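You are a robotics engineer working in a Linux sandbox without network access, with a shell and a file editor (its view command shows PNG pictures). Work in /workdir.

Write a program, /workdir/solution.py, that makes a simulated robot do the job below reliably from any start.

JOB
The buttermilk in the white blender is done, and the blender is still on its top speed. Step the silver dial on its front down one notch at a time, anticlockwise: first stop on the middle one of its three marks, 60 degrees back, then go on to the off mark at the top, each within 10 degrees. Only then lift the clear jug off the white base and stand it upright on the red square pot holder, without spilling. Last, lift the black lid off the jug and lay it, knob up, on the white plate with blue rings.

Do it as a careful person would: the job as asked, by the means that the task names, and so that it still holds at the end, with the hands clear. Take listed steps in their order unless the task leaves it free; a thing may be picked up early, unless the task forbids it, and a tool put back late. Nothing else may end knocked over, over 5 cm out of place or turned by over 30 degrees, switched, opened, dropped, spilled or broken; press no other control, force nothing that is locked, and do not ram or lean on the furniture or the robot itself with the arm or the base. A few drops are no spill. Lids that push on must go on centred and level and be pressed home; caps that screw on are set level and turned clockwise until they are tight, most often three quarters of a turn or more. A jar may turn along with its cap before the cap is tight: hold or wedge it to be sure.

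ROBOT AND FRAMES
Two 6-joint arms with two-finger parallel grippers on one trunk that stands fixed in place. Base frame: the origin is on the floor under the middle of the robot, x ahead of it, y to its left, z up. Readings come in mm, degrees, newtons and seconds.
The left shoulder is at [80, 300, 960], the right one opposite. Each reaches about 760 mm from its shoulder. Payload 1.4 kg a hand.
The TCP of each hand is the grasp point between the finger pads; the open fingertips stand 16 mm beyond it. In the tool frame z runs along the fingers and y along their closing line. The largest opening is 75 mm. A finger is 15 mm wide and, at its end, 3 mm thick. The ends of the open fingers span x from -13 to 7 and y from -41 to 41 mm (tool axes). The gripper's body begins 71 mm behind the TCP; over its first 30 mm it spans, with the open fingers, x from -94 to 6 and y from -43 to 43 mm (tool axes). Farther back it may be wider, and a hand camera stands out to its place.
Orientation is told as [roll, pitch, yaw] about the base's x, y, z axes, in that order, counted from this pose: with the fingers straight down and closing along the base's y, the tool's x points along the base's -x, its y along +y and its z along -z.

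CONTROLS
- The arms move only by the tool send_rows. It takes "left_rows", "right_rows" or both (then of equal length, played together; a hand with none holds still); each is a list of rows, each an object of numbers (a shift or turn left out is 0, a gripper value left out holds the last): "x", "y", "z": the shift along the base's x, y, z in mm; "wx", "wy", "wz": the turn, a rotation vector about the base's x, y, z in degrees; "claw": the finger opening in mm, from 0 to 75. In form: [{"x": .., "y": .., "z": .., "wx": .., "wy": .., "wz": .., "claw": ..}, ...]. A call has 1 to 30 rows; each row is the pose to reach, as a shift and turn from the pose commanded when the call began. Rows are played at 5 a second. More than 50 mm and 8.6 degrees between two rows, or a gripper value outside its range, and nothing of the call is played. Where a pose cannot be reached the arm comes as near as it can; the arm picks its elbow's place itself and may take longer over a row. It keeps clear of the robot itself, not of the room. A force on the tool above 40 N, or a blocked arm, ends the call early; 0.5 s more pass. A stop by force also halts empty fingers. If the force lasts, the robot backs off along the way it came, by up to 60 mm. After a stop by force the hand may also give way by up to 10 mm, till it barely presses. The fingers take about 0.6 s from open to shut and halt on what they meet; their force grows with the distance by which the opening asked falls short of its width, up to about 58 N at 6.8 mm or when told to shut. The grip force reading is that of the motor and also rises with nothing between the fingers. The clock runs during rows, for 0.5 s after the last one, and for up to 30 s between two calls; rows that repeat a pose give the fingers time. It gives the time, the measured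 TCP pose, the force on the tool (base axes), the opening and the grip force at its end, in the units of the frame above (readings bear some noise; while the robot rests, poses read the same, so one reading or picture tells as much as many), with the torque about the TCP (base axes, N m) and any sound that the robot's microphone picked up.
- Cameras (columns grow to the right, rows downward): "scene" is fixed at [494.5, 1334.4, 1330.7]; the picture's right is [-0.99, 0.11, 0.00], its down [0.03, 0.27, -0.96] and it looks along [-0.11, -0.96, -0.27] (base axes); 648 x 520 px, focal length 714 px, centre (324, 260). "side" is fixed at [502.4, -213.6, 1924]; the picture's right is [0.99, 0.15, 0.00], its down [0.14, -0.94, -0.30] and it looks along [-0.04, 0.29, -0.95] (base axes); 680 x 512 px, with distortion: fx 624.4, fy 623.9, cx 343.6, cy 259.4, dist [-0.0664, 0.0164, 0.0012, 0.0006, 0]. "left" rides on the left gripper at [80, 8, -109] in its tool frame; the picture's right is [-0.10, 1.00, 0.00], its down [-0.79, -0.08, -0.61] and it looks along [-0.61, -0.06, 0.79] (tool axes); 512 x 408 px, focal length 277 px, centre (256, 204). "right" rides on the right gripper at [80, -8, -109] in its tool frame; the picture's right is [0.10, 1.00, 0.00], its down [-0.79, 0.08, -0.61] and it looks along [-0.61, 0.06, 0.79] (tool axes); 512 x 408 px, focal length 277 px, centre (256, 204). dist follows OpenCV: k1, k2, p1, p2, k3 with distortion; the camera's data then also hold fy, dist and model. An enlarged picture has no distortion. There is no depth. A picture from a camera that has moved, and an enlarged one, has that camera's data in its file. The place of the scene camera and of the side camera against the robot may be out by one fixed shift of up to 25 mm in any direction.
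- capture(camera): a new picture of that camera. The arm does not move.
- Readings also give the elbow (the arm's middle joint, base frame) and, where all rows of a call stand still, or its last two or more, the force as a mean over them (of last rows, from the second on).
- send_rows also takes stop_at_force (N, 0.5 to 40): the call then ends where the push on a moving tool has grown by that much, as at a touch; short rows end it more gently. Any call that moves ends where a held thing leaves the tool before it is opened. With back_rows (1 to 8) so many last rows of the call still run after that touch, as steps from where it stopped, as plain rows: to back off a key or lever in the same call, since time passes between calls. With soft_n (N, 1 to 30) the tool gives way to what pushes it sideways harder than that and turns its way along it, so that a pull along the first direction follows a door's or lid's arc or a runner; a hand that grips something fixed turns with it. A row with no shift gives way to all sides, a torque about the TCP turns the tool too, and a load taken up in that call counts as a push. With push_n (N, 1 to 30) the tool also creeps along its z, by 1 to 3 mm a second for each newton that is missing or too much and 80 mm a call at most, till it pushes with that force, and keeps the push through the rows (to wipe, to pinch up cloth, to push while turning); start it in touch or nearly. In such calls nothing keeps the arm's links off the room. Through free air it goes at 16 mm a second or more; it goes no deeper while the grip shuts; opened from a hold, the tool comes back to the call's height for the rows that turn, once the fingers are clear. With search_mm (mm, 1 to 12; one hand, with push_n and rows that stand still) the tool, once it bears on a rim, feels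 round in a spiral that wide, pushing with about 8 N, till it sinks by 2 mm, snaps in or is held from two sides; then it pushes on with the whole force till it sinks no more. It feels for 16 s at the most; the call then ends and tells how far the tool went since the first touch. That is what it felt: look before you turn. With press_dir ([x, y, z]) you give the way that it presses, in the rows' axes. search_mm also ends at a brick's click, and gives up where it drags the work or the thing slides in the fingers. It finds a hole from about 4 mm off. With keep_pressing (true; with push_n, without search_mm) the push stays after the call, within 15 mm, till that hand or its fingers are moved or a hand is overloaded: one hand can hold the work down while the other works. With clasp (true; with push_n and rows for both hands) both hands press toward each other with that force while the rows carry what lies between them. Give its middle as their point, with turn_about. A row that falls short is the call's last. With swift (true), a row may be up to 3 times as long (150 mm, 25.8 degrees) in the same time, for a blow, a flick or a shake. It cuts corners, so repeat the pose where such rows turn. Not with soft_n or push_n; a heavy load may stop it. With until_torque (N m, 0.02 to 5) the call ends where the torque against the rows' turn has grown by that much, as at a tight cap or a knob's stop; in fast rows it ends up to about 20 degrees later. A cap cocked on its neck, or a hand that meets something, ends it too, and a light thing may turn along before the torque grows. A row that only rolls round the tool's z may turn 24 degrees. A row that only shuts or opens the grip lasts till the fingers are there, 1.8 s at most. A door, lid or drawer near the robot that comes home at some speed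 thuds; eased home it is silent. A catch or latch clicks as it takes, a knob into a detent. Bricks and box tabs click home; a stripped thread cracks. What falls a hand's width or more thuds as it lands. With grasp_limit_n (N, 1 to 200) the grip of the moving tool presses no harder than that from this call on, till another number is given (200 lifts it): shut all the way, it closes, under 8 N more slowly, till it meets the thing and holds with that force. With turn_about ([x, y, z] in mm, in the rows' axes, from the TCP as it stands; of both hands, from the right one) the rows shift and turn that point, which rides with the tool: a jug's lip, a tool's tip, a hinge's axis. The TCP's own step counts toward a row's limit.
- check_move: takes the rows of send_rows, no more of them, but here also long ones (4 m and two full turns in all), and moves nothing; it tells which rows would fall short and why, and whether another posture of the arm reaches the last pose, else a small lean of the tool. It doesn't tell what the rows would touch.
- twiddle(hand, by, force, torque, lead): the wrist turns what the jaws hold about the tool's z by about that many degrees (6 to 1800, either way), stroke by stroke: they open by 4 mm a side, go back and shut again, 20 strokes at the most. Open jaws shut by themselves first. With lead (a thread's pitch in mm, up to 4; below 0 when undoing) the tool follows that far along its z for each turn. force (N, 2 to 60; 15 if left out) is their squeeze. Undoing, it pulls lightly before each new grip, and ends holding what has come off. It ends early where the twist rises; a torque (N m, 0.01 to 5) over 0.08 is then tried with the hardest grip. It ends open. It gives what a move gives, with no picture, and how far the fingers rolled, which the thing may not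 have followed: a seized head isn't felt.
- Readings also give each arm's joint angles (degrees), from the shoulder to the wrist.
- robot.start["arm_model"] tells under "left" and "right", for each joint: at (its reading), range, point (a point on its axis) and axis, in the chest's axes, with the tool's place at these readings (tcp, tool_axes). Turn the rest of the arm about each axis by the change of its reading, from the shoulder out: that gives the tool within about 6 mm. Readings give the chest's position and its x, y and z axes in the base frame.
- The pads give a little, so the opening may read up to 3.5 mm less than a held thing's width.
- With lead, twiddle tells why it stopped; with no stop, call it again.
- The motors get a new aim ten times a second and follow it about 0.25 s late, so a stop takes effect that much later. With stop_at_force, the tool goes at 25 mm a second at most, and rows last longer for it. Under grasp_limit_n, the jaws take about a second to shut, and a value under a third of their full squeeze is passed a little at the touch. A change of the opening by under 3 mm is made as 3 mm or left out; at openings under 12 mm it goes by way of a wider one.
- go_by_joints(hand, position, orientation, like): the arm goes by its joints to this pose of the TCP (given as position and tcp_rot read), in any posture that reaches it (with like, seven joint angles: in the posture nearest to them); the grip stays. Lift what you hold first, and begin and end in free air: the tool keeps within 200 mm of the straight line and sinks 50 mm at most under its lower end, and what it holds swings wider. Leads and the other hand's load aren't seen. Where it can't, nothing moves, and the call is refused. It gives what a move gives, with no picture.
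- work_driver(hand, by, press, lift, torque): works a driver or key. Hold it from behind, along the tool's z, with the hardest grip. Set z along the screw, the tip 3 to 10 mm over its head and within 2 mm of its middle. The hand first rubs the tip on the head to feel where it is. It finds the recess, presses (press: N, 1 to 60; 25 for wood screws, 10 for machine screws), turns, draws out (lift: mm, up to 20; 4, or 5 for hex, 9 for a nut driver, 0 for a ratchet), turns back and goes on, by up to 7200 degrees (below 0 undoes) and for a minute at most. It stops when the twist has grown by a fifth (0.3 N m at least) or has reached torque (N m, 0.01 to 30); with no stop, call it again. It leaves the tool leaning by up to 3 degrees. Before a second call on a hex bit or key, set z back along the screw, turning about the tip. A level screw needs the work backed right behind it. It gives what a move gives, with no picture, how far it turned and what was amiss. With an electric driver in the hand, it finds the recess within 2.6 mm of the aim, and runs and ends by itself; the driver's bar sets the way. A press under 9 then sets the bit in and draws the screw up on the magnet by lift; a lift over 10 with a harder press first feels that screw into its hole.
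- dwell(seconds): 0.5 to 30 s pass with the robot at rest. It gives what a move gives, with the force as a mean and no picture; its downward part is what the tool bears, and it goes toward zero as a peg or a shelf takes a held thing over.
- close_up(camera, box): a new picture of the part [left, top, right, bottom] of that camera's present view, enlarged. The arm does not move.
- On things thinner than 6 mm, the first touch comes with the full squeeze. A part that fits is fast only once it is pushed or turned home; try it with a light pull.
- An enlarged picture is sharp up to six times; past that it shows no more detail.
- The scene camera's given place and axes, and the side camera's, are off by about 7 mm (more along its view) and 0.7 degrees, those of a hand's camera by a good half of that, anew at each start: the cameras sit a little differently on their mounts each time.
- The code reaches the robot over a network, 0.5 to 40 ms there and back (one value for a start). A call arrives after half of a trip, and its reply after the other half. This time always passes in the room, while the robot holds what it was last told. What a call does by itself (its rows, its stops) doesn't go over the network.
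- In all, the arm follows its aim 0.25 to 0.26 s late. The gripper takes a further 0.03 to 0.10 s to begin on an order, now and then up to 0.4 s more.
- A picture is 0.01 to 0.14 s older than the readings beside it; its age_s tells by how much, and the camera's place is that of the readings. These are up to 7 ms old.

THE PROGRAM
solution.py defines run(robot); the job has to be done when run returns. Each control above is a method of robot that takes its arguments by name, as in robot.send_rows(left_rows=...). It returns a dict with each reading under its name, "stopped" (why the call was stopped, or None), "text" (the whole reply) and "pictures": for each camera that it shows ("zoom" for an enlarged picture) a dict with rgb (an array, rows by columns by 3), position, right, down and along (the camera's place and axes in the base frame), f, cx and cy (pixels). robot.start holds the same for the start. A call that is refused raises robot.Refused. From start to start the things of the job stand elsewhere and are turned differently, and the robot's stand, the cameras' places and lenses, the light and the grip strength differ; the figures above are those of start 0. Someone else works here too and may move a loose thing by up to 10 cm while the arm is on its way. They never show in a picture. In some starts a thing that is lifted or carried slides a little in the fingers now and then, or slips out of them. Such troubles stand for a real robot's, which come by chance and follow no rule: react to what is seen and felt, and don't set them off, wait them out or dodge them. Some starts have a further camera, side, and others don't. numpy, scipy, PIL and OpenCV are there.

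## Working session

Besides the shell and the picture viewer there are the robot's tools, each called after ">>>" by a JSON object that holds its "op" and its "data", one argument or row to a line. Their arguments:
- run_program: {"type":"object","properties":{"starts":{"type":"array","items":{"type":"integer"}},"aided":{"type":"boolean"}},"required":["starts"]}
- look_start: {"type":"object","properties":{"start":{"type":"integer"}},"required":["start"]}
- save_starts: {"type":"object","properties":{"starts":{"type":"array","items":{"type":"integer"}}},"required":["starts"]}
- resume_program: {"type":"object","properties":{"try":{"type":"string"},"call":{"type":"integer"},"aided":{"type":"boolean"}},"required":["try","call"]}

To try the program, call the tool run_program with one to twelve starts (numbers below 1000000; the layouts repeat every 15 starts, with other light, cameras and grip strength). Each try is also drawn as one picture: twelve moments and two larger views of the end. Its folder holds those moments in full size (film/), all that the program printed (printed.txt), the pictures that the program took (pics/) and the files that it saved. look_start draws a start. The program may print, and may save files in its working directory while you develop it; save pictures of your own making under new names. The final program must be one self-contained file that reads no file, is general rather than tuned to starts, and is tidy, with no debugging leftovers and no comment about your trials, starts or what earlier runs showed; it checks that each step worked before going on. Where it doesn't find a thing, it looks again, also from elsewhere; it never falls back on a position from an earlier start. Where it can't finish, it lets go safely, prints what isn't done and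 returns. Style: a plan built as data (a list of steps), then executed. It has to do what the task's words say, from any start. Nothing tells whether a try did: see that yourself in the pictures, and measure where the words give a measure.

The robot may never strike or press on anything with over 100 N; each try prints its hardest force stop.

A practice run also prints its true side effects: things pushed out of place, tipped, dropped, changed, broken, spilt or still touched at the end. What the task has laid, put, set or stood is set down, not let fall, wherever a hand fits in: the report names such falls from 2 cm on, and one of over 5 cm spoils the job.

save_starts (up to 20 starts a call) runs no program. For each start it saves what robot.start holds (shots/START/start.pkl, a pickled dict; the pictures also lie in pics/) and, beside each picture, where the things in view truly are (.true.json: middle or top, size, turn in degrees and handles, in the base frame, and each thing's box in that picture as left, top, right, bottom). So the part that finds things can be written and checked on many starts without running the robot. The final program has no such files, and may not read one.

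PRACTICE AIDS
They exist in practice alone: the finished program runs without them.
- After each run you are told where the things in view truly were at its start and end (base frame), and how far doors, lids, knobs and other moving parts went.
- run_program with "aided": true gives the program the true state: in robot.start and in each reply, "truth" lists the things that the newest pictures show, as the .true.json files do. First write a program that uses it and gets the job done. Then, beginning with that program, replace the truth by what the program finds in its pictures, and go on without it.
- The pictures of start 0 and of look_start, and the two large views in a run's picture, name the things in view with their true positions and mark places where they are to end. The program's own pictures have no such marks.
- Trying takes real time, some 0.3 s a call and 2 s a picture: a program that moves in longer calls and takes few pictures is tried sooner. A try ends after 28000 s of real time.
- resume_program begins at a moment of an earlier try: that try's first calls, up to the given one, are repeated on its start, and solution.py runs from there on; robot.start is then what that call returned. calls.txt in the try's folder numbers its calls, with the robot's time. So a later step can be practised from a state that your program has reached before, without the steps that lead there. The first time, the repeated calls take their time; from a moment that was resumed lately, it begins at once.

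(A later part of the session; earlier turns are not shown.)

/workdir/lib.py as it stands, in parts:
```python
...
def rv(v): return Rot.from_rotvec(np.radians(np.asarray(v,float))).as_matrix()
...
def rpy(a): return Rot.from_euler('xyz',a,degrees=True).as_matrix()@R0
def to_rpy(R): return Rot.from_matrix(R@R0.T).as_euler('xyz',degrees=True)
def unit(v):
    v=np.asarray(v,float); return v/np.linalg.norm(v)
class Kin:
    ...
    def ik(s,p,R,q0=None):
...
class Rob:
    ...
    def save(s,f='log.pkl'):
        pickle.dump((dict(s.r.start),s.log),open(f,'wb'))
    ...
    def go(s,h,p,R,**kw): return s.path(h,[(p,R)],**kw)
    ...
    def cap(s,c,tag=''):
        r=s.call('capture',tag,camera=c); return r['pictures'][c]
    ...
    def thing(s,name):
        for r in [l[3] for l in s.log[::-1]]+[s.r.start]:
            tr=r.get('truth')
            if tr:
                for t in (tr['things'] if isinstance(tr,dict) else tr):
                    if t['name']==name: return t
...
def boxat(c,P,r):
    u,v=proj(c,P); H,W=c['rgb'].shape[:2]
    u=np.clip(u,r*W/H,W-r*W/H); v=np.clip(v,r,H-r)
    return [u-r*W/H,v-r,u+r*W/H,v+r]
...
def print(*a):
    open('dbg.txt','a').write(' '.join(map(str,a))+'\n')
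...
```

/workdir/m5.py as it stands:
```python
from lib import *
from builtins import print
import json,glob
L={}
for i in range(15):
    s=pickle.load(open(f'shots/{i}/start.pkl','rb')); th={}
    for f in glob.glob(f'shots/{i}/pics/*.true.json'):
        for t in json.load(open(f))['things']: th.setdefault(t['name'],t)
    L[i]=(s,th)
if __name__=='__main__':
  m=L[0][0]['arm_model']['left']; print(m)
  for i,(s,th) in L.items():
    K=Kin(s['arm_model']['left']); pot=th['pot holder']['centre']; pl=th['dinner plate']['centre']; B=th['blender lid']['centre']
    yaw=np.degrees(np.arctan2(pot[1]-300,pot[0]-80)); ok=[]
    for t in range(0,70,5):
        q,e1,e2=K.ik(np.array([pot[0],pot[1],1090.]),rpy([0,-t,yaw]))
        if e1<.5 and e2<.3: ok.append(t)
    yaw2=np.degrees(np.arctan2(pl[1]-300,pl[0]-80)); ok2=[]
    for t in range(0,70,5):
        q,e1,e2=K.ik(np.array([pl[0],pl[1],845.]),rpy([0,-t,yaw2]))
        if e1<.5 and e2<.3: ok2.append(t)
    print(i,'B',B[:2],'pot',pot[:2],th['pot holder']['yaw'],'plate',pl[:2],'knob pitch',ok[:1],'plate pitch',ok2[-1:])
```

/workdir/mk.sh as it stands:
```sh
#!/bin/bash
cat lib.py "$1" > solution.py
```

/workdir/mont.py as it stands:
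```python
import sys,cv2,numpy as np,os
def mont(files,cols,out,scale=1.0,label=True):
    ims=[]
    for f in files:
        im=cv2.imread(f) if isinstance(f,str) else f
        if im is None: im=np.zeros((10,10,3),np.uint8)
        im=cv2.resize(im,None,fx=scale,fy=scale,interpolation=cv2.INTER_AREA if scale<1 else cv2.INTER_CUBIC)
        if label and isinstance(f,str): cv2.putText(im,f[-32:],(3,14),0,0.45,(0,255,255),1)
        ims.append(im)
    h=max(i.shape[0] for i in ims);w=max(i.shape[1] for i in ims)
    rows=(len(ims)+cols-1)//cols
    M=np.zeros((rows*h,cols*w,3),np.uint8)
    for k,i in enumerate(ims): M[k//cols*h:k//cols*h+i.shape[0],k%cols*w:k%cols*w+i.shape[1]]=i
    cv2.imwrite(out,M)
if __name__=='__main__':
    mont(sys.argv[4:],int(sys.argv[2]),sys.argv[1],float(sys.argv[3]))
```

View /workdir/v/a.png

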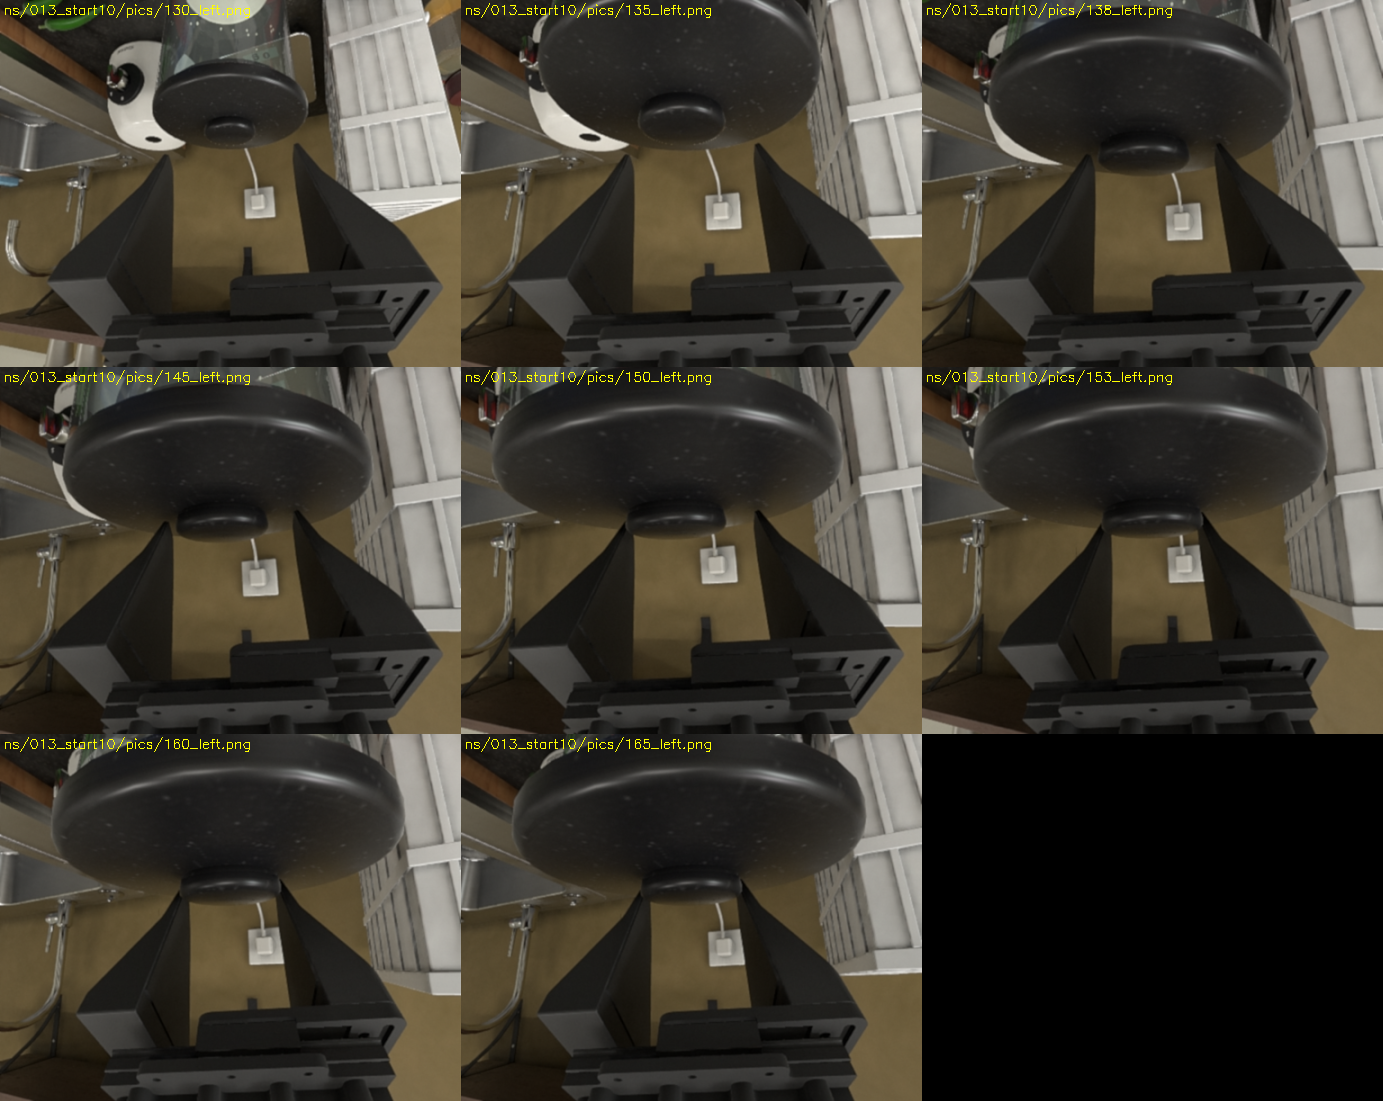

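```bash
cd /workdir
cat > m6.py <<'E'
from m5 import *
def view(h,eye,tg,roll=0):
    d=np.array(tg,float)-eye; yaw=np.degrees(np.arctan2(d[1],d[0])); e=np.degrees(np.arcsin(d[2]/np.linalg.norm(d)))
    R=rv(unit(d)*roll)@rpy([0,-(75+e),yaw]); return np.array(eye)-R@[80,8 if h=='left' else -8,-109],R
if __name__=='__main__':
  for i in (0,2,4,5,8,12):
    s,th=L[i]; pot=th['pot holder']['centre']; pl=th['dinner plate']['centre']
    for h,eye,tg in (('left',(330,380,1080),pot),('right',(330,-150,1120),pl),('right',(280,-130,1100),pl),('right',(270,-100,1020),(620,-60,900))):
        K=Kin(s['arm_model'][h]); p,R=view(h,np.array(eye),tg); q,e1,e2=K.ik(p,R)
        print(i,h,np.round(p),np.round(to_rpy(R)),np.round(q),round(e1,1),round(e2,1))
E
python3 m6.py
```

```text
0 left [ 383.  264. 1035.] [  0. -34. -62.] [ -3.   2.   0.  92.  70.  59. -60.] 0.0 0.0
0 right [ 319.  -17. 1096.] [ -0. -43.  91.] [ 38.   8.   0.  75.  68.  56. -45.] 0.0 0.0
0 right [ 283.    3. 1077.] [  0. -44.  85.] [ 45.  -0.   0.  89.  54.  64. -31.] 0.0 0.0
0 right [ 403.  -77. 1026.] [ -0. -56.   7.] [ 42.  -4.   0. 112.  21. 119.  22.] 0.0 0.0
2 left [ 426.  291. 1045.] [  0. -39. -39.] [ -6.   2.   0.  92.  57.  63. -39.] 0.0 0.0
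2 right [ 336.  -17. 1096.] [  0. -43.  84.] [ 37.   8.   0.  75.  64.  60. -38.] 0.0 0.0
2 right [ 301.    2. 1078.] [  0. -45.  78.] [ 45.   0.   0.  90.  51.  67. -25.] 0.0 0.0
2 right [ 403.  -77. 1026.] [ -0. -56.   7.] [ 42.  -4.   0. 112.  21. 119.  22.] 0.0 0.0
4 left [ 387.  261. 1051.] [  0. -41. -61.] [ -5.  -0.   0.  92.  68.  53. -60.] 0.0 0.0
4 right [ 341.  -20. 1084.] [  0. -38.  82.] [ 38.  11.   0.  73.  67.  65. -37.] 0.0 0.0
4 right [ 308.   -2. 1067.] [  0. -40.  74.] [ 45.   3.   0.  87.  54.  72. -23.] 0.0 0.0
4 right [ 403.  -77. 1026.] [ -0. -56.   7.] [ 42.  -4.   0. 112.  21. 119.  22.] 0.0 0.0
5 left [ 399.  270. 1040.] [  0. -36. -54.] [ -4.   2.   0.  92.  65.  60. -53.] 0.0 0.0
5 right [ 331.  -16. 1104.] [ -0. -47.  86.] [ 36.   7.   0.  77.  62.  56. -39.] 0.0 0.0
5 right [ 294.    4. 1086.] [ -0. -48.  81.] [ 44.  -2.   0.  92.  49.  64. -27.] 0.0 0.0
5 right [ 403.  -77. 1026.] [ -0. -56.   7.] [ 42.  -4.   0. 112.  21. 119.  22.] 0.0 0.0
8 left [ 391.  272. 1026.] [  0. -30. -57.] [ -2.   3.   0.  91.  68.  65. -55.] 0.0 0.0
8 right [ 315.  -17. 1101.] [  0. -46.  93.] [ 37.   7.   0.  75.  68.  54. -46.] 0.0 0.0
8 right [ 277.    4. 1083.] [  0. -46.  88.] [ 45.  -1.   0.  90.  53.  61. -33.] 0.0 0.0
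8 right [ 403.  -77. 1026.] [ -0. -56.   7.] [ 42.  -4.   0. 112.  21. 119.  22.] 0.0 0.0
12 left [ 378.  259. 1041.] [ -0. -37. -65.] [ -4.   1.   0.  92.  72.  56. -64.] 0.0 0.0
12 right [ 316.  -18. 1093.] [ -0. -42.  93.] [ 38.   9.   0.  74.  69.  57. -46.] 0.0 0.0
12 right [ 280.    3. 1075.] [  0. -43.  86.] [ 46.   1.   0.  89.  55.  64. -32.] 0.0 0.0
12 right [ 403.  -77. 1026.] [ -0. -56.   7.] [ 42.  -4.   0. 112.  21. 119.  22.] 0.0 0.0
```

```bash
cd /workdir; cat > e13.py <<'E'
def view(h,eye,tg,roll=0):
    d=np.array(tg,float)-eye; yaw=np.degrees(np.arctan2(d[1],d[0])); e=np.degrees(np.arcsin(d[2]/np.linalg.norm(d)))
    R=rv(unit(d)*roll)@rpy([0,-(75+e),yaw]); return np.array(eye)-R@[80,8 if h=='left' else -8,-109],R
def run(robot):
    b=Rob(robot)
    def zoom(h,c,P,r,tag):
        d=(P-c['position'])@c['along']; b.zoom(h,boxat(c,P,min(200,r*277/d)),tag)
    def T(n):
        t=b.thing(n); return np.array(t['centre']) if t else None
    h='left'
    b.go(h,[400,300,1000],rpy([0,-20,0]),step=45)
    b.go(h,*view(h,np.array([330,380,1080]),(520,100,812)),step=45,dstep=8); c=b.cap(h,'padsurvey'); pot=T('pot holder'); zoom(h,c,pot,120,'padzoom')
    h='right'
    b.go(h,[400,-300,1000],rpy([0,-30,0]),step=45)
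    b.go(h,*view(h,np.array([300,-160,1100]),(340,350,812)),step=45,dstep=8); c=b.cap(h,'platesurvey'); pl=T('dinner plate'); zoom(h,c,pl,130,'platezoom')
    b.go(h,*view(h,np.array([270,-100,1020]),(620,-60,900)),step=45,dstep=8); c=b.cap(h,'survey')
    D=T('mixer grinder speed dial'); B=D+[93,0,0]; zoom(h,c,D+[40,0,40],130,'surveyzoom')
    b.go(h,[D[0]-110,D[1],940],rpy([0,-45,0]),step=45); c=b.cap(h,'dialview'); zoom(h,c,D,65,'dialzoom')
    ax=unit([1,0,-.06]); Ra=rv(ax*30)@rpy([0,-57,0]); Ga=D+rv(ax*30)@[-12,0,4]
    b.go(h,Ga-ax*55,Ra,step=45); c=b.cap(h,'dialpre'); zoom(h,c,D,60,'dialprezoom')
    b.go(h,[D[0]-120,D[1]-60,980],rpy([0,-60,0]),step=45)
    b.go(h,[B[0]-150,B[1]-120,1070],rpy([0,-70,0]),step=45); c=b.cap(h,'handleview')
    b.go(h,[B[0]-65,B[1]-108,1085],rpy([0,-80,0]),step=45); c=b.cap(h,'handlepre')
    b.save()
E
./mk.sh e13.py
```

```text
(no output)
```

>>> {"op": "run_program", "data": {
  "starts": [0,1,2,3,4,5,7,8,12,14],
  "aided": true
}}

```text
start 0: the program ran to its end; ended at 17 s after 22 calls; force stops 0; side effects: none; picture: runs/014_start0/film.png
truly, at the start (base frame, mm): mixer grinder speed dial middle [577.0, -60.0, 885.0], turned to 120.0 degrees (shut 0.0, open 120.0); blender jug middle [670.0, -85.0, 1053.0], turned -90.0 degrees; pot holder middle [480.0, 100.0, 806.0], turned -90.0 degrees; blender lid middle [670.0, -60.0, 1162.0], turned -90.0 degrees; dinner plate middle [320.0, 349.0, 812.0], turned -87.0 degrees; tongs middle [515.0, 425.0, 815.0], turned -87.0 degrees; chilli middle [450.0, -100.0, 810.0], turned -80.0 degrees; chilli middle [485.0, -100.0, 810.0], turned -88.0 degrees; chilli middle [520.0, -100.0, 810.0], turned -96.0 degrees; cinnamon jar middle [685.0, 305.0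, 923.0], turned 180.0 degrees; oil spoon middle [565.0, 500.0, 807.0], turned 82.0 degrees; lid middle [685.0, 305.0, 957.0], turned 180.0 degrees; dish cloth middle [303.0, -3.0, 801.0], its own corners [[224.0, 82.0, 801.0], [219.0, -77.0, 801.0], [378.0, -84.0, 801.0], [383.0, 75.0, 801.0]], 100% lying open; paprika jar middle [690.0, 305.0, 1045.0], turned 180.0 degrees; lid middle [690.0, 305.0, 1079.0], turned 180.0 degrees; oil jar middle [722.0, 437.0, 874.0], turned -72.0 degrees
truly, at the end (base frame, mm): mixer grinder speed dial middle [577.0, -60.0, 885.0], turned to 120.0 degrees (shut 0.0, open 120.0); blender jug middle [670.0, -85.0, 1053.0], turned -90.0 degrees; pot holder middle [480.0, 100.0, 806.0], turned -90.0 degrees; blender lid middle [670.0, -60.0, 1162.0], turned -90.0 degrees; dinner plate middle [320.0, 349.0, 812.0], turned -87.0 degrees; mixer grinder middle [670.0, -60.0, 875.0], turned -90.0 degrees; chilli middle [520.0, -100.0, 810.0], turned -96.0 degrees; chilli middle [485.0, -100.0, 810.0], turned -88.0 degrees; paprika jar middle [690.0, 305.0, 1045.0], turned 180.0 degrees; lid middle [690.0, 305.0, 1079.0], turned 180.0 degrees; lid middle [685.0, 305.0, 957.0], turned 180.0 degrees; tongs middle [515.0, 425.0, 815.0], turned -87.0 degrees; chilli middle [450.0, -100.0, 810.0], turned -80.0 degrees; cinnamon jar middle [685.0, 305.0, 923.0], turned 180.0 degrees; kitchen scale tare button middle [694.0, 90.0, 819.0], slid to -0.0 (shut 0.0, open 2.0); dish cloth middle [303.0, -3.0, 801.0], its own corners [[224.0, 82.0, 801.0], [219.0, -77.0, 801.0], [378.0, -84.0, 801.0], [383.0, 75.0, 801.0]], 100% lying open
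truly, parts that move: mixer grinder speed dial turns from 0 (shut) to 120 (open) degrees: 120 at the start, 120 to 120 on the way, 120 at the end; kitchen scale tare button slides from 0 (shut) to 2 (open) mm: -0 at the start, -0 to -0 on the way, -0 at the end

start 1: the program ran to its end; ended at 17 s after 22 calls; force stops 0; side effects: none; picture: runs/014_start1/film.png
truly, at the start (base frame, mm): mixer grinder speed dial middle [627.0, -10.0, 885.0], turned to 120.0 degrees (shut 0.0, open 120.0); blender jug middle [720.0, -35.0, 1053.0], turned -90.0 degrees; pot holder middle [530.0, 150.0, 806.0], turned -90.0 degrees; blender lid middle [720.0, -10.0, 1162.0], turned -90.0 degrees; dinner plate middle [357.0, 383.0, 812.0], turned 6.0 degrees; tongs middle [565.0, 475.0, 815.0], turned -87.0 degrees; dish cloth middle [353.0, 47.0, 801.0], its own corners [[274.0, 132.0, 801.0], [269.0, -27.0, 801.0], [428.0, -34.0, 801.0], [433.0, 125.0, 801.0]], 100% lying open; chilli middle [500.0, -50.0, 810.0], turned -80.0 degrees; chilli middle [535.0, -50.0, 810.0], turned -88.0 degrees; top right drawers drawer middle [491.0, 100.0, 688.0], slid to 0.0 (shut 0.0, open 475.0); chilli middle [570.0, -50.0, 810.0], turned -96.0 degrees; cinnamon jar middle [735.0, 355.0, 923.0], turned 180.0 degrees; lid middle [735.0, 355.0, 957.0], turned 180.0 degrees; oil spoon middle [615.0, 550.0, 807.0], turned 82.0 degrees; paprika jar middle [740.0, 355.0, 1045.0], turned 180.0 degrees; kitchen scale tare button middle [744.0, 140.0, 819.0], slid to -0.0 (shut 0.0, open 2.0)
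truly, at the end (base frame, mm): mixer grinder speed dial middle [627.0, -10.0, 885.0], turned to 120.0 degrees (shut 0.0, open 120.0); blender jug middle [720.0, -35.0, 1053.0], turned -90.0 degrees; pot holder middle [530.0, 150.0, 806.0], turned -90.0 degrees; blender lid middle [720.0, -10.0, 1162.0], turned -90.0 degrees; dinner plate middle [357.0, 383.0, 812.0], turned 6.0 degrees; mixer grinder middle [720.0, -10.0, 875.0], turned -90.0 degrees; chilli middle [570.0, -50.0, 810.0], turned -96.0 degrees; chilli middle [535.0, -50.0, 810.0], turned -88.0 degrees; chilli middle [500.0, -50.0, 810.0], turned -80.0 degrees; dish cloth middle [353.0, 47.0, 801.0], its own corners [[274.0, 132.0, 801.0], [269.0, -27.0, 801.0], [428.0, -34.0, 801.0], [433.0, 125.0, 801.0]], 100% lying open; tongs middle [565.0, 475.0, 815.0], turned -87.0 degrees; paprika jar middle [740.0, 355.0, 1045.0], turned 180.0 degrees; lid middle [740.0, 355.0, 1079.0], turned 180.0 degrees; lid middle [735.0, 355.0, 957.0], turned 180.0 degrees; kitchen scale tare button middle [744.0, 140.0, 819.0], slid to -0.0 (shut 0.0, open 2.0); cinnamon jar middle [735.0, 355.0, 923.0], turned 180.0 degrees
truly, parts that move: mixer grinder speed dial turns from 0 (shut) to 120 (open) degrees: 120 at the start, 120 to 120 on the way, 120 at the end; top right drawers drawer slides from 0 (shut) to 475 (open) mm: 0 at the start, 0 to 0 on the way, 0 at the end; kitchen scale tare button slides from 0 (shut) to 2 (open) mm: -0 at the start, -0 to -0 on the way, -0 at the end

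start 2: the program ran to its end; ended at 17 s after 22 calls; force stops 0; side effects: none; picture: runs/014_start2/film.png
truly, at the start (base frame, mm): mixer grinder speed dial middle [627.0, -60.0, 885.0], turned to 120.0 degrees (shut 0.0, open 120.0); blender jug middle [720.0, -85.0, 1053.0], turned -90.0 degrees; pot holder middle [620.0, 142.0, 806.0], turned 92.0 degrees; blender lid middle [720.0, -60.0, 1162.0], turned -90.0 degrees; dinner plate middle [384.0, 348.0, 812.0], turned 89.0 degrees; tongs middle [565.0, 425.0, 815.0], turned -87.0 degrees; chilli middle [500.0, -100.0, 810.0], turned -80.0 degrees; chilli middle [535.0, -100.0, 810.0], turned -88.0 degrees; chilli middle [570.0, -100.0, 810.0], turned -96.0 degrees; dish cloth middle [353.0, -3.0, 801.0], its own corners [[274.0, 82.0, 801.0], [269.0, -77.0, 801.0], [428.0, -84.0, 801.0], [433.0, 75.0, 801.0]], 100% lying open; oil spoon middle [615.0, 500.0, 807.0], turned 82.0 degrees; top right drawers drawer middle [491.0, 50.0, 688.0], slid to 0.0 (shut 0.0, open 475.0); cinnamon jar middle [735.0, 305.0, 923.0], turned 180.0 degrees; lid middle [735.0, 305.0, 957.0], turned 180.0 degrees; paprika jar middle [740.0, 305.0, 1045.0], turned 180.0 degrees; lid middle [740.0, 305.0, 1079.0], turned 180.0 degrees
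truly, at the end (base frame, mm): mixer grinder speed dial middle [627.0, -60.0, 885.0], turned to 120.0 degrees (shut 0.0, open 120.0); blender jug middle [720.0, -85.0, 1053.0], turned -90.0 degrees; pot holder middle [620.0, 142.0, 806.0], turned 92.0 degrees; blender lid middle [720.0, -60.0, 1162.0], turned -90.0 degrees; dinner plate middle [384.0, 348.0, 812.0], turned 89.0 degrees; mixer grinder middle [720.0, -60.0, 875.0], turned -90.0 degrees; chilli middle [570.0, -100.0, 810.0], turned -96.0 degrees; chilli middle [535.0, -100.0, 810.0], turned -88.0 degrees; chilli middle [500.0, -100.0, 810.0], turned -80.0 degrees; tongs middle [565.0, 425.0, 815.0], turned -87.0 degrees; paprika jar middle [740.0, 305.0, 1045.0], turned 180.0 degrees; lid middle [740.0, 305.0, 1079.0], turned 180.0 degrees; lid middle [735.0, 305.0, 957.0], turned 180.0 degrees; cinnamon jar middle [735.0, 305.0, 923.0], turned 180.0 degrees; dish cloth middle [353.0, -3.0, 801.0], its own corners [[274.0, 82.0, 801.0], [269.0, -77.0, 801.0], [428.0, -84.0, 801.0], [433.0, 75.0, 801.0]], 100% lying open; kitchen scale tare button middle [744.0, 90.0, 819.0], slid to -0.0 (shut 0.0, open 2.0)
truly, parts that move: mixer grinder speed dial turns from 0 (shut) to 120 (open) degrees: 120 at the start, 120 to 120 on the way, 120 at the end; top right drawers drawer slides from 0 (shut) to 475 (open) mm: 0 at the start, 0 to 0 on the way, 0 at the end; kitchen scale tare button slides from 0 (shut) to 2 (open) mm: -0 at the start, -0 to -0 on the way, -0 at the end

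start 3: the program ran to its end; ended at 17 s after 22 calls; force stops 0; side effects: none; picture: runs/014_start3/film.png
truly, at the start (base frame, mm): mixer grinder speed dial middle [577.0, -110.0, 885.0], turned to 120.0 degrees (shut 0.0, open 120.0); blender jug middle [670.0, -135.0, 1053.0], turned -90.0 degrees; pot holder middle [509.0, 65.0, 806.0], turned 96.0 degrees; blender lid middle [670.0, -110.0, 1162.0], turned -90.0 degrees; dinner plate middle [302.0, 303.0, 812.0], turned 177.0 degrees; tongs middle [515.0, 375.0, 815.0], turned -87.0 degrees; chilli middle [450.0, -150.0, 810.0], turned -80.0 degrees; chilli middle [485.0, -150.0, 810.0], turned -88.0 degrees; chilli middle [520.0, -150.0, 810.0], turned -96.0 degrees; oil spoon middle [565.0, 450.0, 807.0], turned 82.0 degrees; dish cloth middle [303.0, -53.0, 801.0], its own corners [[224.0, 32.0, 801.0], [219.0, -127.0, 801.0], [378.0, -134.0, 801.0], [383.0, 25.0, 801.0]], 100% lying open; mixer grinder middle [670.0, -110.0, 875.0], turned -90.0 degrees; wooden spatula middle [687.0, 456.0, 869.0], turned -178.0 degrees; oil jar middle [722.0, 387.0, 874.0], turned -72.0 degrees; lid middle [722.0, 387.0, 940.0], turned -72.0 degrees; steel oil bowl middle [688.0, 484.0, 831.0], turned -90.0 degrees
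truly, at the end (base frame, mm): mixer grinder speed dial middle [577.0, -110.0, 885.0], turned to 120.0 degrees (shut 0.0, open 120.0); blender jug middle [670.0, -135.0, 1053.0], turned -90.0 degrees; pot holder middle [509.0, 65.0, 806.0], turned 96.0 degrees; blender lid middle [670.0, -110.0, 1162.0], turned -90.0 degrees; dinner plate middle [302.0, 303.0, 812.0], turned 177.0 degrees; mixer grinder middle [670.0, -110.0, 875.0], turned -90.0 degrees; tongs middle [515.0, 375.0, 815.0], turned -87.0 degrees; chilli middle [520.0, -150.0, 810.0], turned -96.0 degrees; chilli middle [485.0, -150.0, 810.0], turned -88.0 degrees; chilli middle [450.0, -150.0, 810.0], turned -80.0 degrees; oil spoon middle [565.0, 450.0, 807.0], turned 82.0 degrees; lid middle [722.0, 387.0, 940.0], turned -72.0 degrees; kitchen scale tare button middle [694.0, 40.0, 819.0], slid to -0.0 (shut 0.0, open 2.0); wooden spatula middle [687.0, 456.0, 869.0], turned -178.0 degrees; spice rack middle [778.0, 257.0, 951.0], turned -90.0 degrees; mixer grinder cord middle [878.0, -32.0, 872.0]
truly, parts that move: mixer grinder speed dial turns from 0 (shut) to 120 (open) degrees: 120 at the start, 120 to 120 on the way, 120 at the end; kitchen scale tare button slides from 0 (shut) to 2 (open) mm: -0 at the start, -0 to -0 on the way, -0 at the end

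start 4: the program ran to its end; ended at 17 s after 22 calls; force stops 0; side effects: none; picture: runs/014_start4/film.png
truly, at the start (base frame, mm): mixer grinder speed dial middle [627.0, -110.0, 885.0], turned to 120.0 degrees (shut 0.0, open 120.0); blender jug middle [720.0, -135.0, 1053.0], turned -90.0 degrees; pot holder middle [530.0, 21.0, 806.0], turned 170.0 degrees; blender lid middle [720.0, -110.0, 1162.0], turned -90.0 degrees; dinner plate middle [390.0, 260.0, 812.0], turned -90.0 degrees; chilli middle [500.0, -150.0, 810.0], turned -80.0 degrees; tongs middle [565.0, 375.0, 815.0], turned -87.0 degrees; chilli middle [535.0, -150.0, 810.0], turned -88.0 degrees; chilli middle [570.0, -150.0, 810.0], turned -96.0 degrees; dish cloth middle [353.0, -53.0, 801.0], its own corners [[274.0, 32.0, 801.0], [269.0, -127.0, 801.0], [428.0, -134.0, 801.0], [433.0, 25.0, 801.0]], 100% lying open; oil spoon middle [615.0, 450.0, 807.0], turned 82.0 degrees; cinnamon jar middle [735.0, 255.0, 923.0], turned 180.0 degrees; chutney bowl middle [500.0, 650.0, 820.0], turned -90.0 degrees; top right drawers drawer middle [491.0, 0.0, 688.0], slid to 0.0 (shut 0.0, open 475.0); mixer grinder middle [720.0, -110.0, 875.0], turned -90.0 degrees; wooden spatula middle [737.0, 456.0, 869.0], turned -178.0 degrees
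truly, at the end (base frame, mm): mixer grinder speed dial middle [627.0, -110.0, 885.0], turned to 120.0 degrees (shut 0.0, open 120.0); blender jug middle [720.0, -135.0, 1053.0], turned -90.0 degrees; pot holder middle [530.0, 21.0, 806.0], turned 170.0 degrees; blender lid middle [720.0, -110.0, 1162.0], turned -90.0 degrees; dinner plate middle [390.0, 260.0, 812.0], turned -90.0 degrees; mixer grinder middle [720.0, -110.0, 875.0], turned -90.0 degrees; chilli middle [570.0, -150.0, 810.0], turned -96.0 degrees; chilli middle [535.0, -150.0, 810.0], turned -88.0 degrees; tongs middle [565.0, 375.0, 815.0], turned -87.0 degrees; chilli middle [500.0, -150.0, 810.0], turned -80.0 degrees; paprika jar middle [740.0, 255.0, 1045.0], turned 180.0 degrees; cinnamon jar middle [735.0, 255.0, 923.0], turned 180.0 degrees; kitchen scale tare button middle [744.0, 40.0, 819.0], slid to -0.0 (shut 0.0, open 2.0); oil spoon middle [615.0, 450.0, 807.0], turned 82.0 degrees; mixer grinder cord middle [928.0, -32.0, 872.0]; dish cloth middle [353.0, -53.0, 801.0], its own corners [[274.0, 32.0, 801.0], [269.0, -127.0, 801.0], [428.0, -134.0, 801.0], [433.0, 25.0, 801.0]], 100% lying open
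truly, parts that move: mixer grinder speed dial turns from 0 (shut) to 120 (open) degrees: 120 at the start, 120 to 120 on the way, 120 at the end; top right drawers drawer slides from 0 (shut) to 475 (open) mm: 0 at the start, 0 to 0 on the way, 0 at the end; kitchen scale tare button slides from 0 (shut) to 2 (open) mm: -0 at the start, -0 to -0 on the way, -0 at the end; second right drawers drawer slides from 0 (shut) to 475 (open) mm: 0 at the start, 0 to 0 on the way, 0 at the end

start 5: the program ran to its end; ended at 18 s after 22 calls; force stops 0; side effects: none; picture: runs/014_start5/film.png
truly, at the start (base frame, mm): mixer grinder speed dial middle [627.0, -60.0, 885.0], turned to 120.0 degrees (shut 0.0, open 120.0); blender jug middle [720.0, -85.0, 1053.0], turned -90.0 degrees; pot holder middle [530.0, 100.0, 806.0], turned -90.0 degrees; blender lid middle [720.0, -60.0, 1162.0], turned -90.0 degrees; dinner plate middle [370.0, 422.0, 812.0], turned 5.0 degrees; tongs middle [565.0, 425.0, 815.0], turned -87.0 degrees; chilli middle [500.0, -100.0, 810.0], turned -80.0 degrees; chilli middle [535.0, -100.0, 810.0], turned -88.0 degrees; chilli middle [570.0, -100.0, 810.0], turned -96.0 degrees; dish cloth middle [353.0, -3.0, 801.0], its own corners [[274.0, 82.0, 801.0], [269.0, -77.0, 801.0], [428.0, -84.0, 801.0], [433.0, 75.0, 801.0]], 100% lying open; oil spoon middle [615.0, 500.0, 807.0], turned 82.0 degrees; top right drawers drawer middle [491.0, 50.0, 688.0], slid to 0.0 (shut 0.0, open 475.0); cinnamon jar middle [735.0, 305.0, 923.0], turned 180.0 degrees; lid middle [735.0, 305.0, 957.0], turned 180.0 degrees; paprika jar middle [740.0, 305.0, 1045.0], turned 180.0 degrees; lid middle [740.0, 305.0, 1079.0],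 turned 180.0 degrees
truly, at the end (base frame, mm): mixer grinder speed dial middle [627.0, -60.0, 885.0], turned to 120.0 degrees (shut 0.0, open 120.0); blender jug middle [720.0, -85.0, 1053.0], turned -90.0 degrees; pot holder middle [530.0, 100.0, 806.0], turned -90.0 degrees; blender lid middle [720.0, -60.0, 1162.0], turned -90.0 degrees; dinner plate middle [370.0, 422.0, 812.0], turned 5.0 degrees; mixer grinder middle [720.0, -60.0, 875.0], turned -90.0 degrees; chilli middle [570.0, -100.0, 810.0], turned -96.0 degrees; chilli middle [535.0, -100.0, 810.0], turned -88.0 degrees; chilli middle [500.0, -100.0, 810.0], turned -80.0 degrees; tongs middle [565.0, 425.0, 815.0], turned -87.0 degrees; paprika jar middle [740.0, 305.0, 1045.0], turned 180.0 degrees; lid middle [740.0, 305.0, 1079.0], turned 180.0 degrees; lid middle [735.0, 305.0, 957.0], turned 180.0 degrees; dish cloth middle [353.0, -3.0, 801.0], its own corners [[274.0, 82.0, 801.0], [269.0, -77.0, 801.0], [428.0, -84.0, 801.0], [433.0, 75.0, 801.0]], 100% lying open; cinnamon jar middle [735.0, 305.0, 923.0], turned 180.0 degrees; kitchen scale tare button middle [744.0, 90.0, 819.0], slid to -0.0 (shut 0.0, open 2.0)
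truly, parts that move: mixer grinder speed dial turns from 0 (shut) to 120 (open) degrees: 120 at the start, 120 to 120 on the way, 120 at the end; top right drawers drawer slides from 0 (shut) to 475 (open) mm: 0 at the start, 0 to 0 on the way, 0 at the end; kitchen scale tare button slides from 0 (shut) to 2 (open) mm: -0 at the start, -0 to -0 on the way, -0 at the end

start 7: the program ran to its end; ended at 17 s after 22 calls; force stops 0; side effects: none; picture: runs/014_start7/film.png
truly, at the start (base frame, mm): mixer grinder speed dial middle [577.0, -60.0, 885.0], turned to 120.0 degrees (shut 0.0, open 120.0); blender jug middle [670.0, -85.0, 1053.0], turned -90.0 degrees; pot holder middle [547.0, 127.0, 806.0], turned 177.0 degrees; blender lid middle [670.0, -60.0, 1162.0], turned -90.0 degrees; dinner plate middle [310.0, 386.0, 812.0], turned 102.0 degrees; tongs middle [515.0, 425.0, 815.0], turned -87.0 degrees; chilli middle [450.0, -100.0, 810.0], turned -80.0 degrees; chilli middle [485.0, -100.0, 810.0], turned -88.0 degrees; chilli middle [520.0, -100.0, 810.0], turned -96.0 degrees; cinnamon jar middle [685.0, 305.0, 923.0], turned 180.0 degrees; oil spoon middle [565.0, 500.0, 807.0], turned 82.0 degrees; lid middle [685.0, 305.0, 957.0], turned 180.0 degrees; dish cloth middle [303.0, -3.0, 801.0], its own corners [[224.0, 82.0, 801.0], [219.0, -77.0, 801.0], [378.0, -84.0, 801.0], [383.0, 75.0, 801.0]], 100% lying open; paprika jar middle [690.0, 305.0, 1045.0], turned 180.0 degrees; lid middle [690.0, 305.0, 1079.0], turned 180.0 degrees; oil jar middle [722.0, 437.0, 874.0], turned -72.0 degrees
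truly, at the end (base frame, mm): mixer grinder speed dial middle [577.0, -60.0, 885.0], turned to 120.0 degrees (shut 0.0, open 120.0); blender jug middle [670.0, -85.0, 1053.0], turned -90.0 degrees; pot holder middle [547.0, 127.0, 806.0], turned 177.0 degrees; blender lid middle [670.0, -60.0, 1162.0], turned -90.0 degrees; dinner plate middle [310.0, 386.0, 812.0], turned 102.0 degrees; mixer grinder middle [670.0, -60.0, 875.0], turned -90.0 degrees; chilli middle [520.0, -100.0, 810.0], turned -96.0 degrees; chilli middle [485.0, -100.0, 810.0], turned -88.0 degrees; paprika jar middle [690.0, 305.0, 1045.0], turned 180.0 degrees; tongs middle [515.0, 425.0, 815.0], turned -87.0 degrees; lid middle [685.0, 305.0, 957.0], turned 180.0 degrees; lid middle [690.0, 305.0, 1079.0], turned 180.0 degrees; chilli middle [450.0, -100.0, 810.0], turned -80.0 degrees; cinnamon jar middle [685.0, 305.0, 923.0], turned 180.0 degrees; dish cloth middle [303.0, -3.0, 801.0], its own corners [[224.0, 82.0, 801.0], [219.0, -77.0, 801.0], [378.0, -84.0, 801.0], [383.0, 75.0, 801.0]], 100% lying open; kitchen scale tare button middle [694.0, 90.0, 819.0], slid to -0.0 (shut 0.0, open 2.0)
truly, parts that move: mixer grinder speed dial turns from 0 (shut) to 120 (open) degrees: 120 at the start, 120 to 120 on the way, 120 at the end; kitchen scale tare button slides from 0 (shut) to 2 (open) mm: -0 at the start, -0 to -0 on the way, -0 at the end

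start 8: the program ran to its end; ended at 17 s after 22 calls; force stops 0; side effects: none; picture: runs/014_start8/film.png
truly, at the start (base frame, mm): mixer grinder speed dial middle [577.0, -10.0, 885.0], turned to 120.0 degrees (shut 0.0, open 120.0); blender jug middle [670.0, -35.0, 1053.0], turned -90.0 degrees; pot holder middle [480.0, 150.0, 806.0], turned -90.0 degrees; blender lid middle [670.0, -10.0, 1162.0], turned -90.0 degrees; dinner plate middle [300.0, 396.0, 812.0], turned 1.0 degrees; tongs middle [515.0, 475.0, 815.0], turned -87.0 degrees; chilli middle [450.0, -50.0, 810.0], turned -80.0 degrees; chilli middle [485.0, -50.0, 810.0], turned -88.0 degrees; chilli middle [520.0, -50.0, 810.0], turned -96.0 degrees; dish cloth middle [303.0, 47.0, 801.0], its own corners [[224.0, 132.0, 801.0], [219.0, -27.0, 801.0], [378.0, -34.0, 801.0], [383.0, 125.0, 801.0]], 100% lying open; top right drawers drawer middle [441.0, 100.0, 688.0], slid to 0.0 (shut 0.0, open 475.0); cinnamon jar middle [685.0, 355.0, 923.0], turned 180.0 degrees; lid middle [685.0, 355.0, 957.0], turned 180.0 degrees; oil spoon middle [565.0, 550.0, 807.0], turned 82.0 degrees; paprika jar middle [690.0, 355.0, 1045.0], turned 180.0 degrees; kitchen scale tare button middle [694.0, 140.0, 819.0], slid to -0.0 (shut 0.0, open 2.0)
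truly, at the end (base frame, mm): mixer grinder speed dial middle [577.0, -10.0, 885.0], turned to 120.0 degrees (shut 0.0, open 120.0); blender jug middle [670.0, -35.0, 1053.0], turned -90.0 degrees; pot holder middle [480.0, 150.0, 806.0], turned -90.0 degrees; blender lid middle [670.0, -10.0, 1162.0], turned -90.0 degrees; dinner plate middle [300.0, 396.0, 812.0], turned 1.0 degrees; mixer grinder middle [670.0, -10.0, 875.0], turned -90.0 degrees; chilli middle [520.0, -50.0, 810.0], turned -96.0 degrees; chilli middle [485.0, -50.0, 810.0], turned -88.0 degrees; paprika jar middle [690.0, 355.0, 1045.0], turned 180.0 degrees; lid middle [690.0, 355.0, 1079.0], turned 180.0 degrees; lid middle [685.0, 355.0, 957.0], turned 180.0 degrees; chilli middle [450.0, -50.0, 810.0], turned -80.0 degrees; cinnamon jar middle [685.0, 355.0, 923.0], turned 180.0 degrees; tongs middle [515.0, 475.0, 815.0], turned -87.0 degrees; dish cloth middle [303.0, 47.0, 801.0], its own corners [[224.0, 132.0, 801.0], [219.0, -27.0, 801.0], [378.0, -34.0, 801.0], [383.0, 125.0, 801.0]], 100% lying open; kitchen scale tare button middle [694.0, 140.0, 819.0], slid to -0.0 (shut 0.0, open 2.0)
truly, parts that move: mixer grinder speed dial turns from 0 (shut) to 120 (open) degrees: 120 at the start, 120 to 120 on the way, 120 at the end; top right drawers drawer slides from 0 (shut) to 475 (open) mm: 0 at the start, 0 to 0 on the way, 0 at the end; kitchen scale tare button slides from 0 (shut) to 2 (open) mm: -0 at the start, -0 to -0 on the way, -0 at the end

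start 12: the program ran to its end; ended at 16 s after 22 calls; force stops 0; side effects: none; picture: runs/014_start12/film.png
truly, at the start (base frame, mm): mixer grinder speed dial middle [577.0, -60.0, 885.0], turned to 120.0 degrees (shut 0.0, open 120.0); blender jug middle [670.0, -85.0, 1053.0], turned -90.0 degrees; pot holder middle [479.0, 63.0, 806.0], turned 100.0 degrees; blender lid middle [670.0, -60.0, 1162.0], turned -90.0 degrees; dinner plate middle [309.0, 328.0, 812.0], turned -83.0 degrees; tongs middle [515.0, 425.0, 815.0], turned -87.0 degrees; chilli middle [450.0, -100.0, 810.0], turned -80.0 degrees; chilli middle [485.0, -100.0, 810.0], turned -88.0 degrees; chilli middle [520.0, -100.0, 810.0], turned -96.0 degrees; oil spoon middle [565.0, 500.0, 807.0], turned 82.0 degrees; top right drawers drawer middle [441.0, 50.0, 688.0], slid to 0.0 (shut 0.0, open 475.0); dish cloth middle [303.0, -3.0, 801.0], its own corners [[224.0, 82.0, 801.0], [219.0, -77.0, 801.0], [378.0, -84.0, 801.0], [383.0, 75.0, 801.0]], 100% lying open; oil jar middle [722.0, 437.0, 874.0], turned -72.0 degrees; wooden spatula middle [687.0, 506.0, 869.0], turned -178.0 degrees; lid middle [722.0, 437.0, 940.0], turned -72.0 degrees; mixer grinder middle [670.0, -60.0, 875.0], turned -90.0 degrees
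truly, at the end (base frame, mm): mixer grinder speed dial middle [577.0, -60.0, 885.0], turned to 120.0 degrees (shut 0.0, open 120.0); blender jug middle [670.0, -85.0, 1053.0], turned -90.0 degrees; pot holder middle [479.0, 63.0, 806.0], turned 100.0 degrees; blender lid middle [670.0, -60.0, 1162.0], turned -90.0 degrees; dinner plate middle [309.0, 328.0, 812.0], turned -83.0 degrees; mixer grinder middle [670.0, -60.0, 875.0], turned -90.0 degrees; chilli middle [520.0, -100.0, 810.0], turned -96.0 degrees; chilli middle [485.0, -100.0, 810.0], turned -88.0 degrees; tongs middle [515.0, 425.0, 815.0], turned -87.0 degrees; chilli middle [450.0, -100.0, 810.0], turned -80.0 degrees; dish cloth middle [303.0, -3.0, 801.0], its own corners [[224.0, 82.0, 801.0], [219.0, -77.0, 801.0], [378.0, -84.0, 801.0], [383.0, 75.0, 801.0]], 100% lying open; kitchen scale tare button middle [694.0, 90.0, 819.0], slid to -0.0 (shut 0.0, open 2.0); lid middle [722.0, 437.0, 940.0], turned -72.0 degrees; lid middle [765.0, 305.0, 957.0], turned 180.0 degrees; oil spoon middle [565.0, 500.0, 807.0], turned 82.0 degrees; black pepper jar middle [780.0, 305.0, 1045.0], turned 180.0 degrees
truly, parts that move: mixer grinder speed dial turns from 0 (shut) to 120 (open) degrees: 120 at the start, 120 to 120 on the way, 120 at the end; top right drawers drawer slides from 0 (shut) to 475 (open) mm: 0 at the start, 0 to 0 on the way, 0 at the end; kitchen scale tare button slides from 0 (shut) to 2 (open) mm: -0 at the start, -0 to -0 on the way, -0 at the end; second right drawers drawer slides from 0 (shut) to 475 (open) mm: 0 at the start, 0 to 0 on the way, 0 at the end

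start 14: the program ran to its end; ended at 17 s after 22 calls; force stops 0; side effects: none; picture: runs/014_start14/film.png
truly, at the start (base frame, mm): mixer grinder speed dial middle [577.0, -10.0, 885.0], turned to 120.0 degrees (shut 0.0, open 120.0); blender jug middle [670.0, -35.0, 1053.0], turned -90.0 degrees; pot holder middle [472.0, 119.0, 806.0], turned -90.0 degrees; blender lid middle [670.0, -10.0, 1162.0], turned -90.0 degrees; dinner plate middle [319.0, 387.0, 812.0], turned 94.0 degrees; tongs middle [515.0, 475.0, 815.0], turned -87.0 degrees; chilli middle [450.0, -50.0, 810.0], turned -80.0 degrees; chilli middle [485.0, -50.0, 810.0], turned -88.0 degrees; chilli middle [520.0, -50.0, 810.0], turned -96.0 degrees; dish cloth middle [303.0, 47.0, 801.0], its own corners [[224.0, 132.0, 801.0], [219.0, -27.0, 801.0], [378.0, -34.0, 801.0], [383.0, 125.0, 801.0]], 100% lying open; top right drawers drawer middle [441.0, 100.0, 688.0], slid to 0.0 (shut 0.0, open 475.0); oil spoon middle [565.0, 550.0, 807.0], turned 82.0 degrees; kitchen scale tare button middle [694.0, 140.0, 819.0], slid to -0.0 (shut 0.0, open 2.0); oil jar middle [722.0, 487.0, 874.0], turned -72.0 degrees; lid middle [722.0, 487.0, 940.0], turned -72.0 degrees; wooden spatula middle [687.0, 556.0, 869.0], turned -178.0 degrees
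truly, at the end (base frame, mm): mixer grinder speed dial middle [577.0, -10.0, 885.0], turned to 120.0 degrees (shut 0.0, open 120.0); blender jug middle [670.0, -35.0, 1053.0], turned -90.0 degrees; pot holder middle [472.0, 119.0, 806.0], turned -90.0 degrees; blender lid middle [670.0, -10.0, 1162.0], turned -90.0 degrees; dinner plate middle [319.0, 387.0, 812.0], turned 94.0 degrees; mixer grinder middle [670.0, -10.0, 875.0], turned -90.0 degrees; chilli middle [520.0, -50.0, 810.0], turned -96.0 degrees; chilli middle [485.0, -50.0, 810.0], turned -88.0 degrees; chilli middle [450.0, -50.0, 810.0], turned -80.0 degrees; tongs middle [515.0, 475.0, 815.0], turned -87.0 degrees; dish cloth middle [303.0, 47.0, 801.0], its own corners [[224.0, 132.0, 801.0], [219.0, -27.0, 801.0], [378.0, -34.0, 801.0], [383.0, 125.0, 801.0]], 100% lying open; kitchen scale tare button middle [694.0, 140.0, 819.0], slid to -0.0 (shut 0.0, open 2.0); top right drawers drawer middle [441.0, 100.0, 688.0], slid to 0.0 (shut 0.0, open 475.0); spice rack middle [778.0, 357.0, 951.0], turned -90.0 degrees; mixer grinder cord middle [878.0, 68.0, 872.0]; lid middle [722.0, 487.0, 940.0], turned -72.0 degrees
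truly, parts that move: mixer grinder speed dial turns from 0 (shut) to 120 (open) degrees: 120 at the start, 120 to 120 on the way, 120 at the end; top right drawers drawer slides from 0 (shut) to 475 (open) mm: 0 at the start, 0 to 0 on the way, 0 at the end; kitchen scale tare button slides from 0 (shut) to 2 (open) mm: -0 at the start, -0 to -0 on the way, -0 at the end
```

```bash
cd /workdir; cat > ld.py <<'E'
import pickle,glob,re,numpy as np,cv2,sys
from mont import mont
def logs(run):
    out={}
    for f in sorted(glob.glob(f'runs/{run}_start*/log.pkl'),key=lambda s:int(re.search(r'start(\d+)',s)[1])):
        out[int(re.search(r'start(\d+)',f)[1])]=pickle.load(open(f,'rb'))
    return out
def pics(log,tag):
    return [(list(l[3]['pictures'].values())[0],l[3]) for l in log if l[1]==tag and l[3].get('pictures')]
def truth(log,name):
    for l in log:
        tr=l[3].get('truth')
        if tr:
            for t in (tr['things'] if isinstance(tr,dict) else tr):
                if t['name']==name: return t
if __name__=='__main__':
    L=logs(sys.argv[1]); ims=[]
    for i in map(int,sys.argv[2].split(',')):
        for tag in sys.argv[3].split(','):
            for c,_ in pics(L[i][1],tag): ims.append(np.ascontiguousarray(c['rgb'][:,:,::-1]))
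    mont(ims,int(sys.argv[4]),'v/a.png',float(sys.argv[5]))
E
python3 ld.py 014 4 padsurvey,padzoom,platesurvey,platezoom,survey,surveyzoom,dialview,dialzoom,dialpre,dialprezoom,handleview,handlepre 4 0.75
```

```text
(no output)
```

View /workdir/v/a.png

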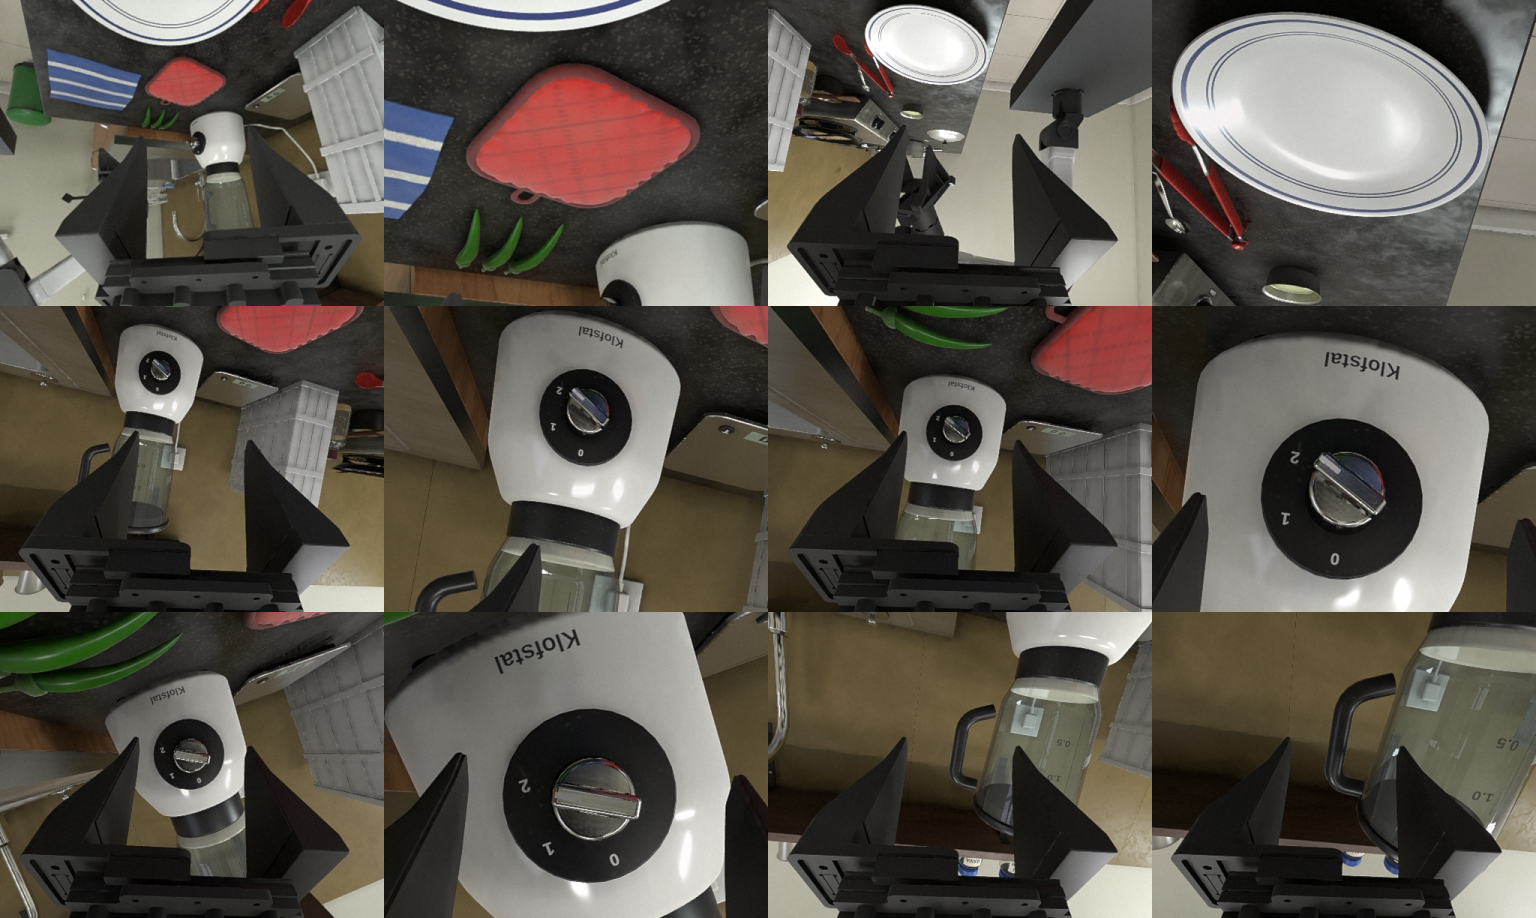

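```bash
cd /workdir; python3 ld.py 014 0,1,2,3,5,7,8,12,14 padzoom,platezoom,dialprezoom,handlepre 8 0.4
```

```text
(no output)
```

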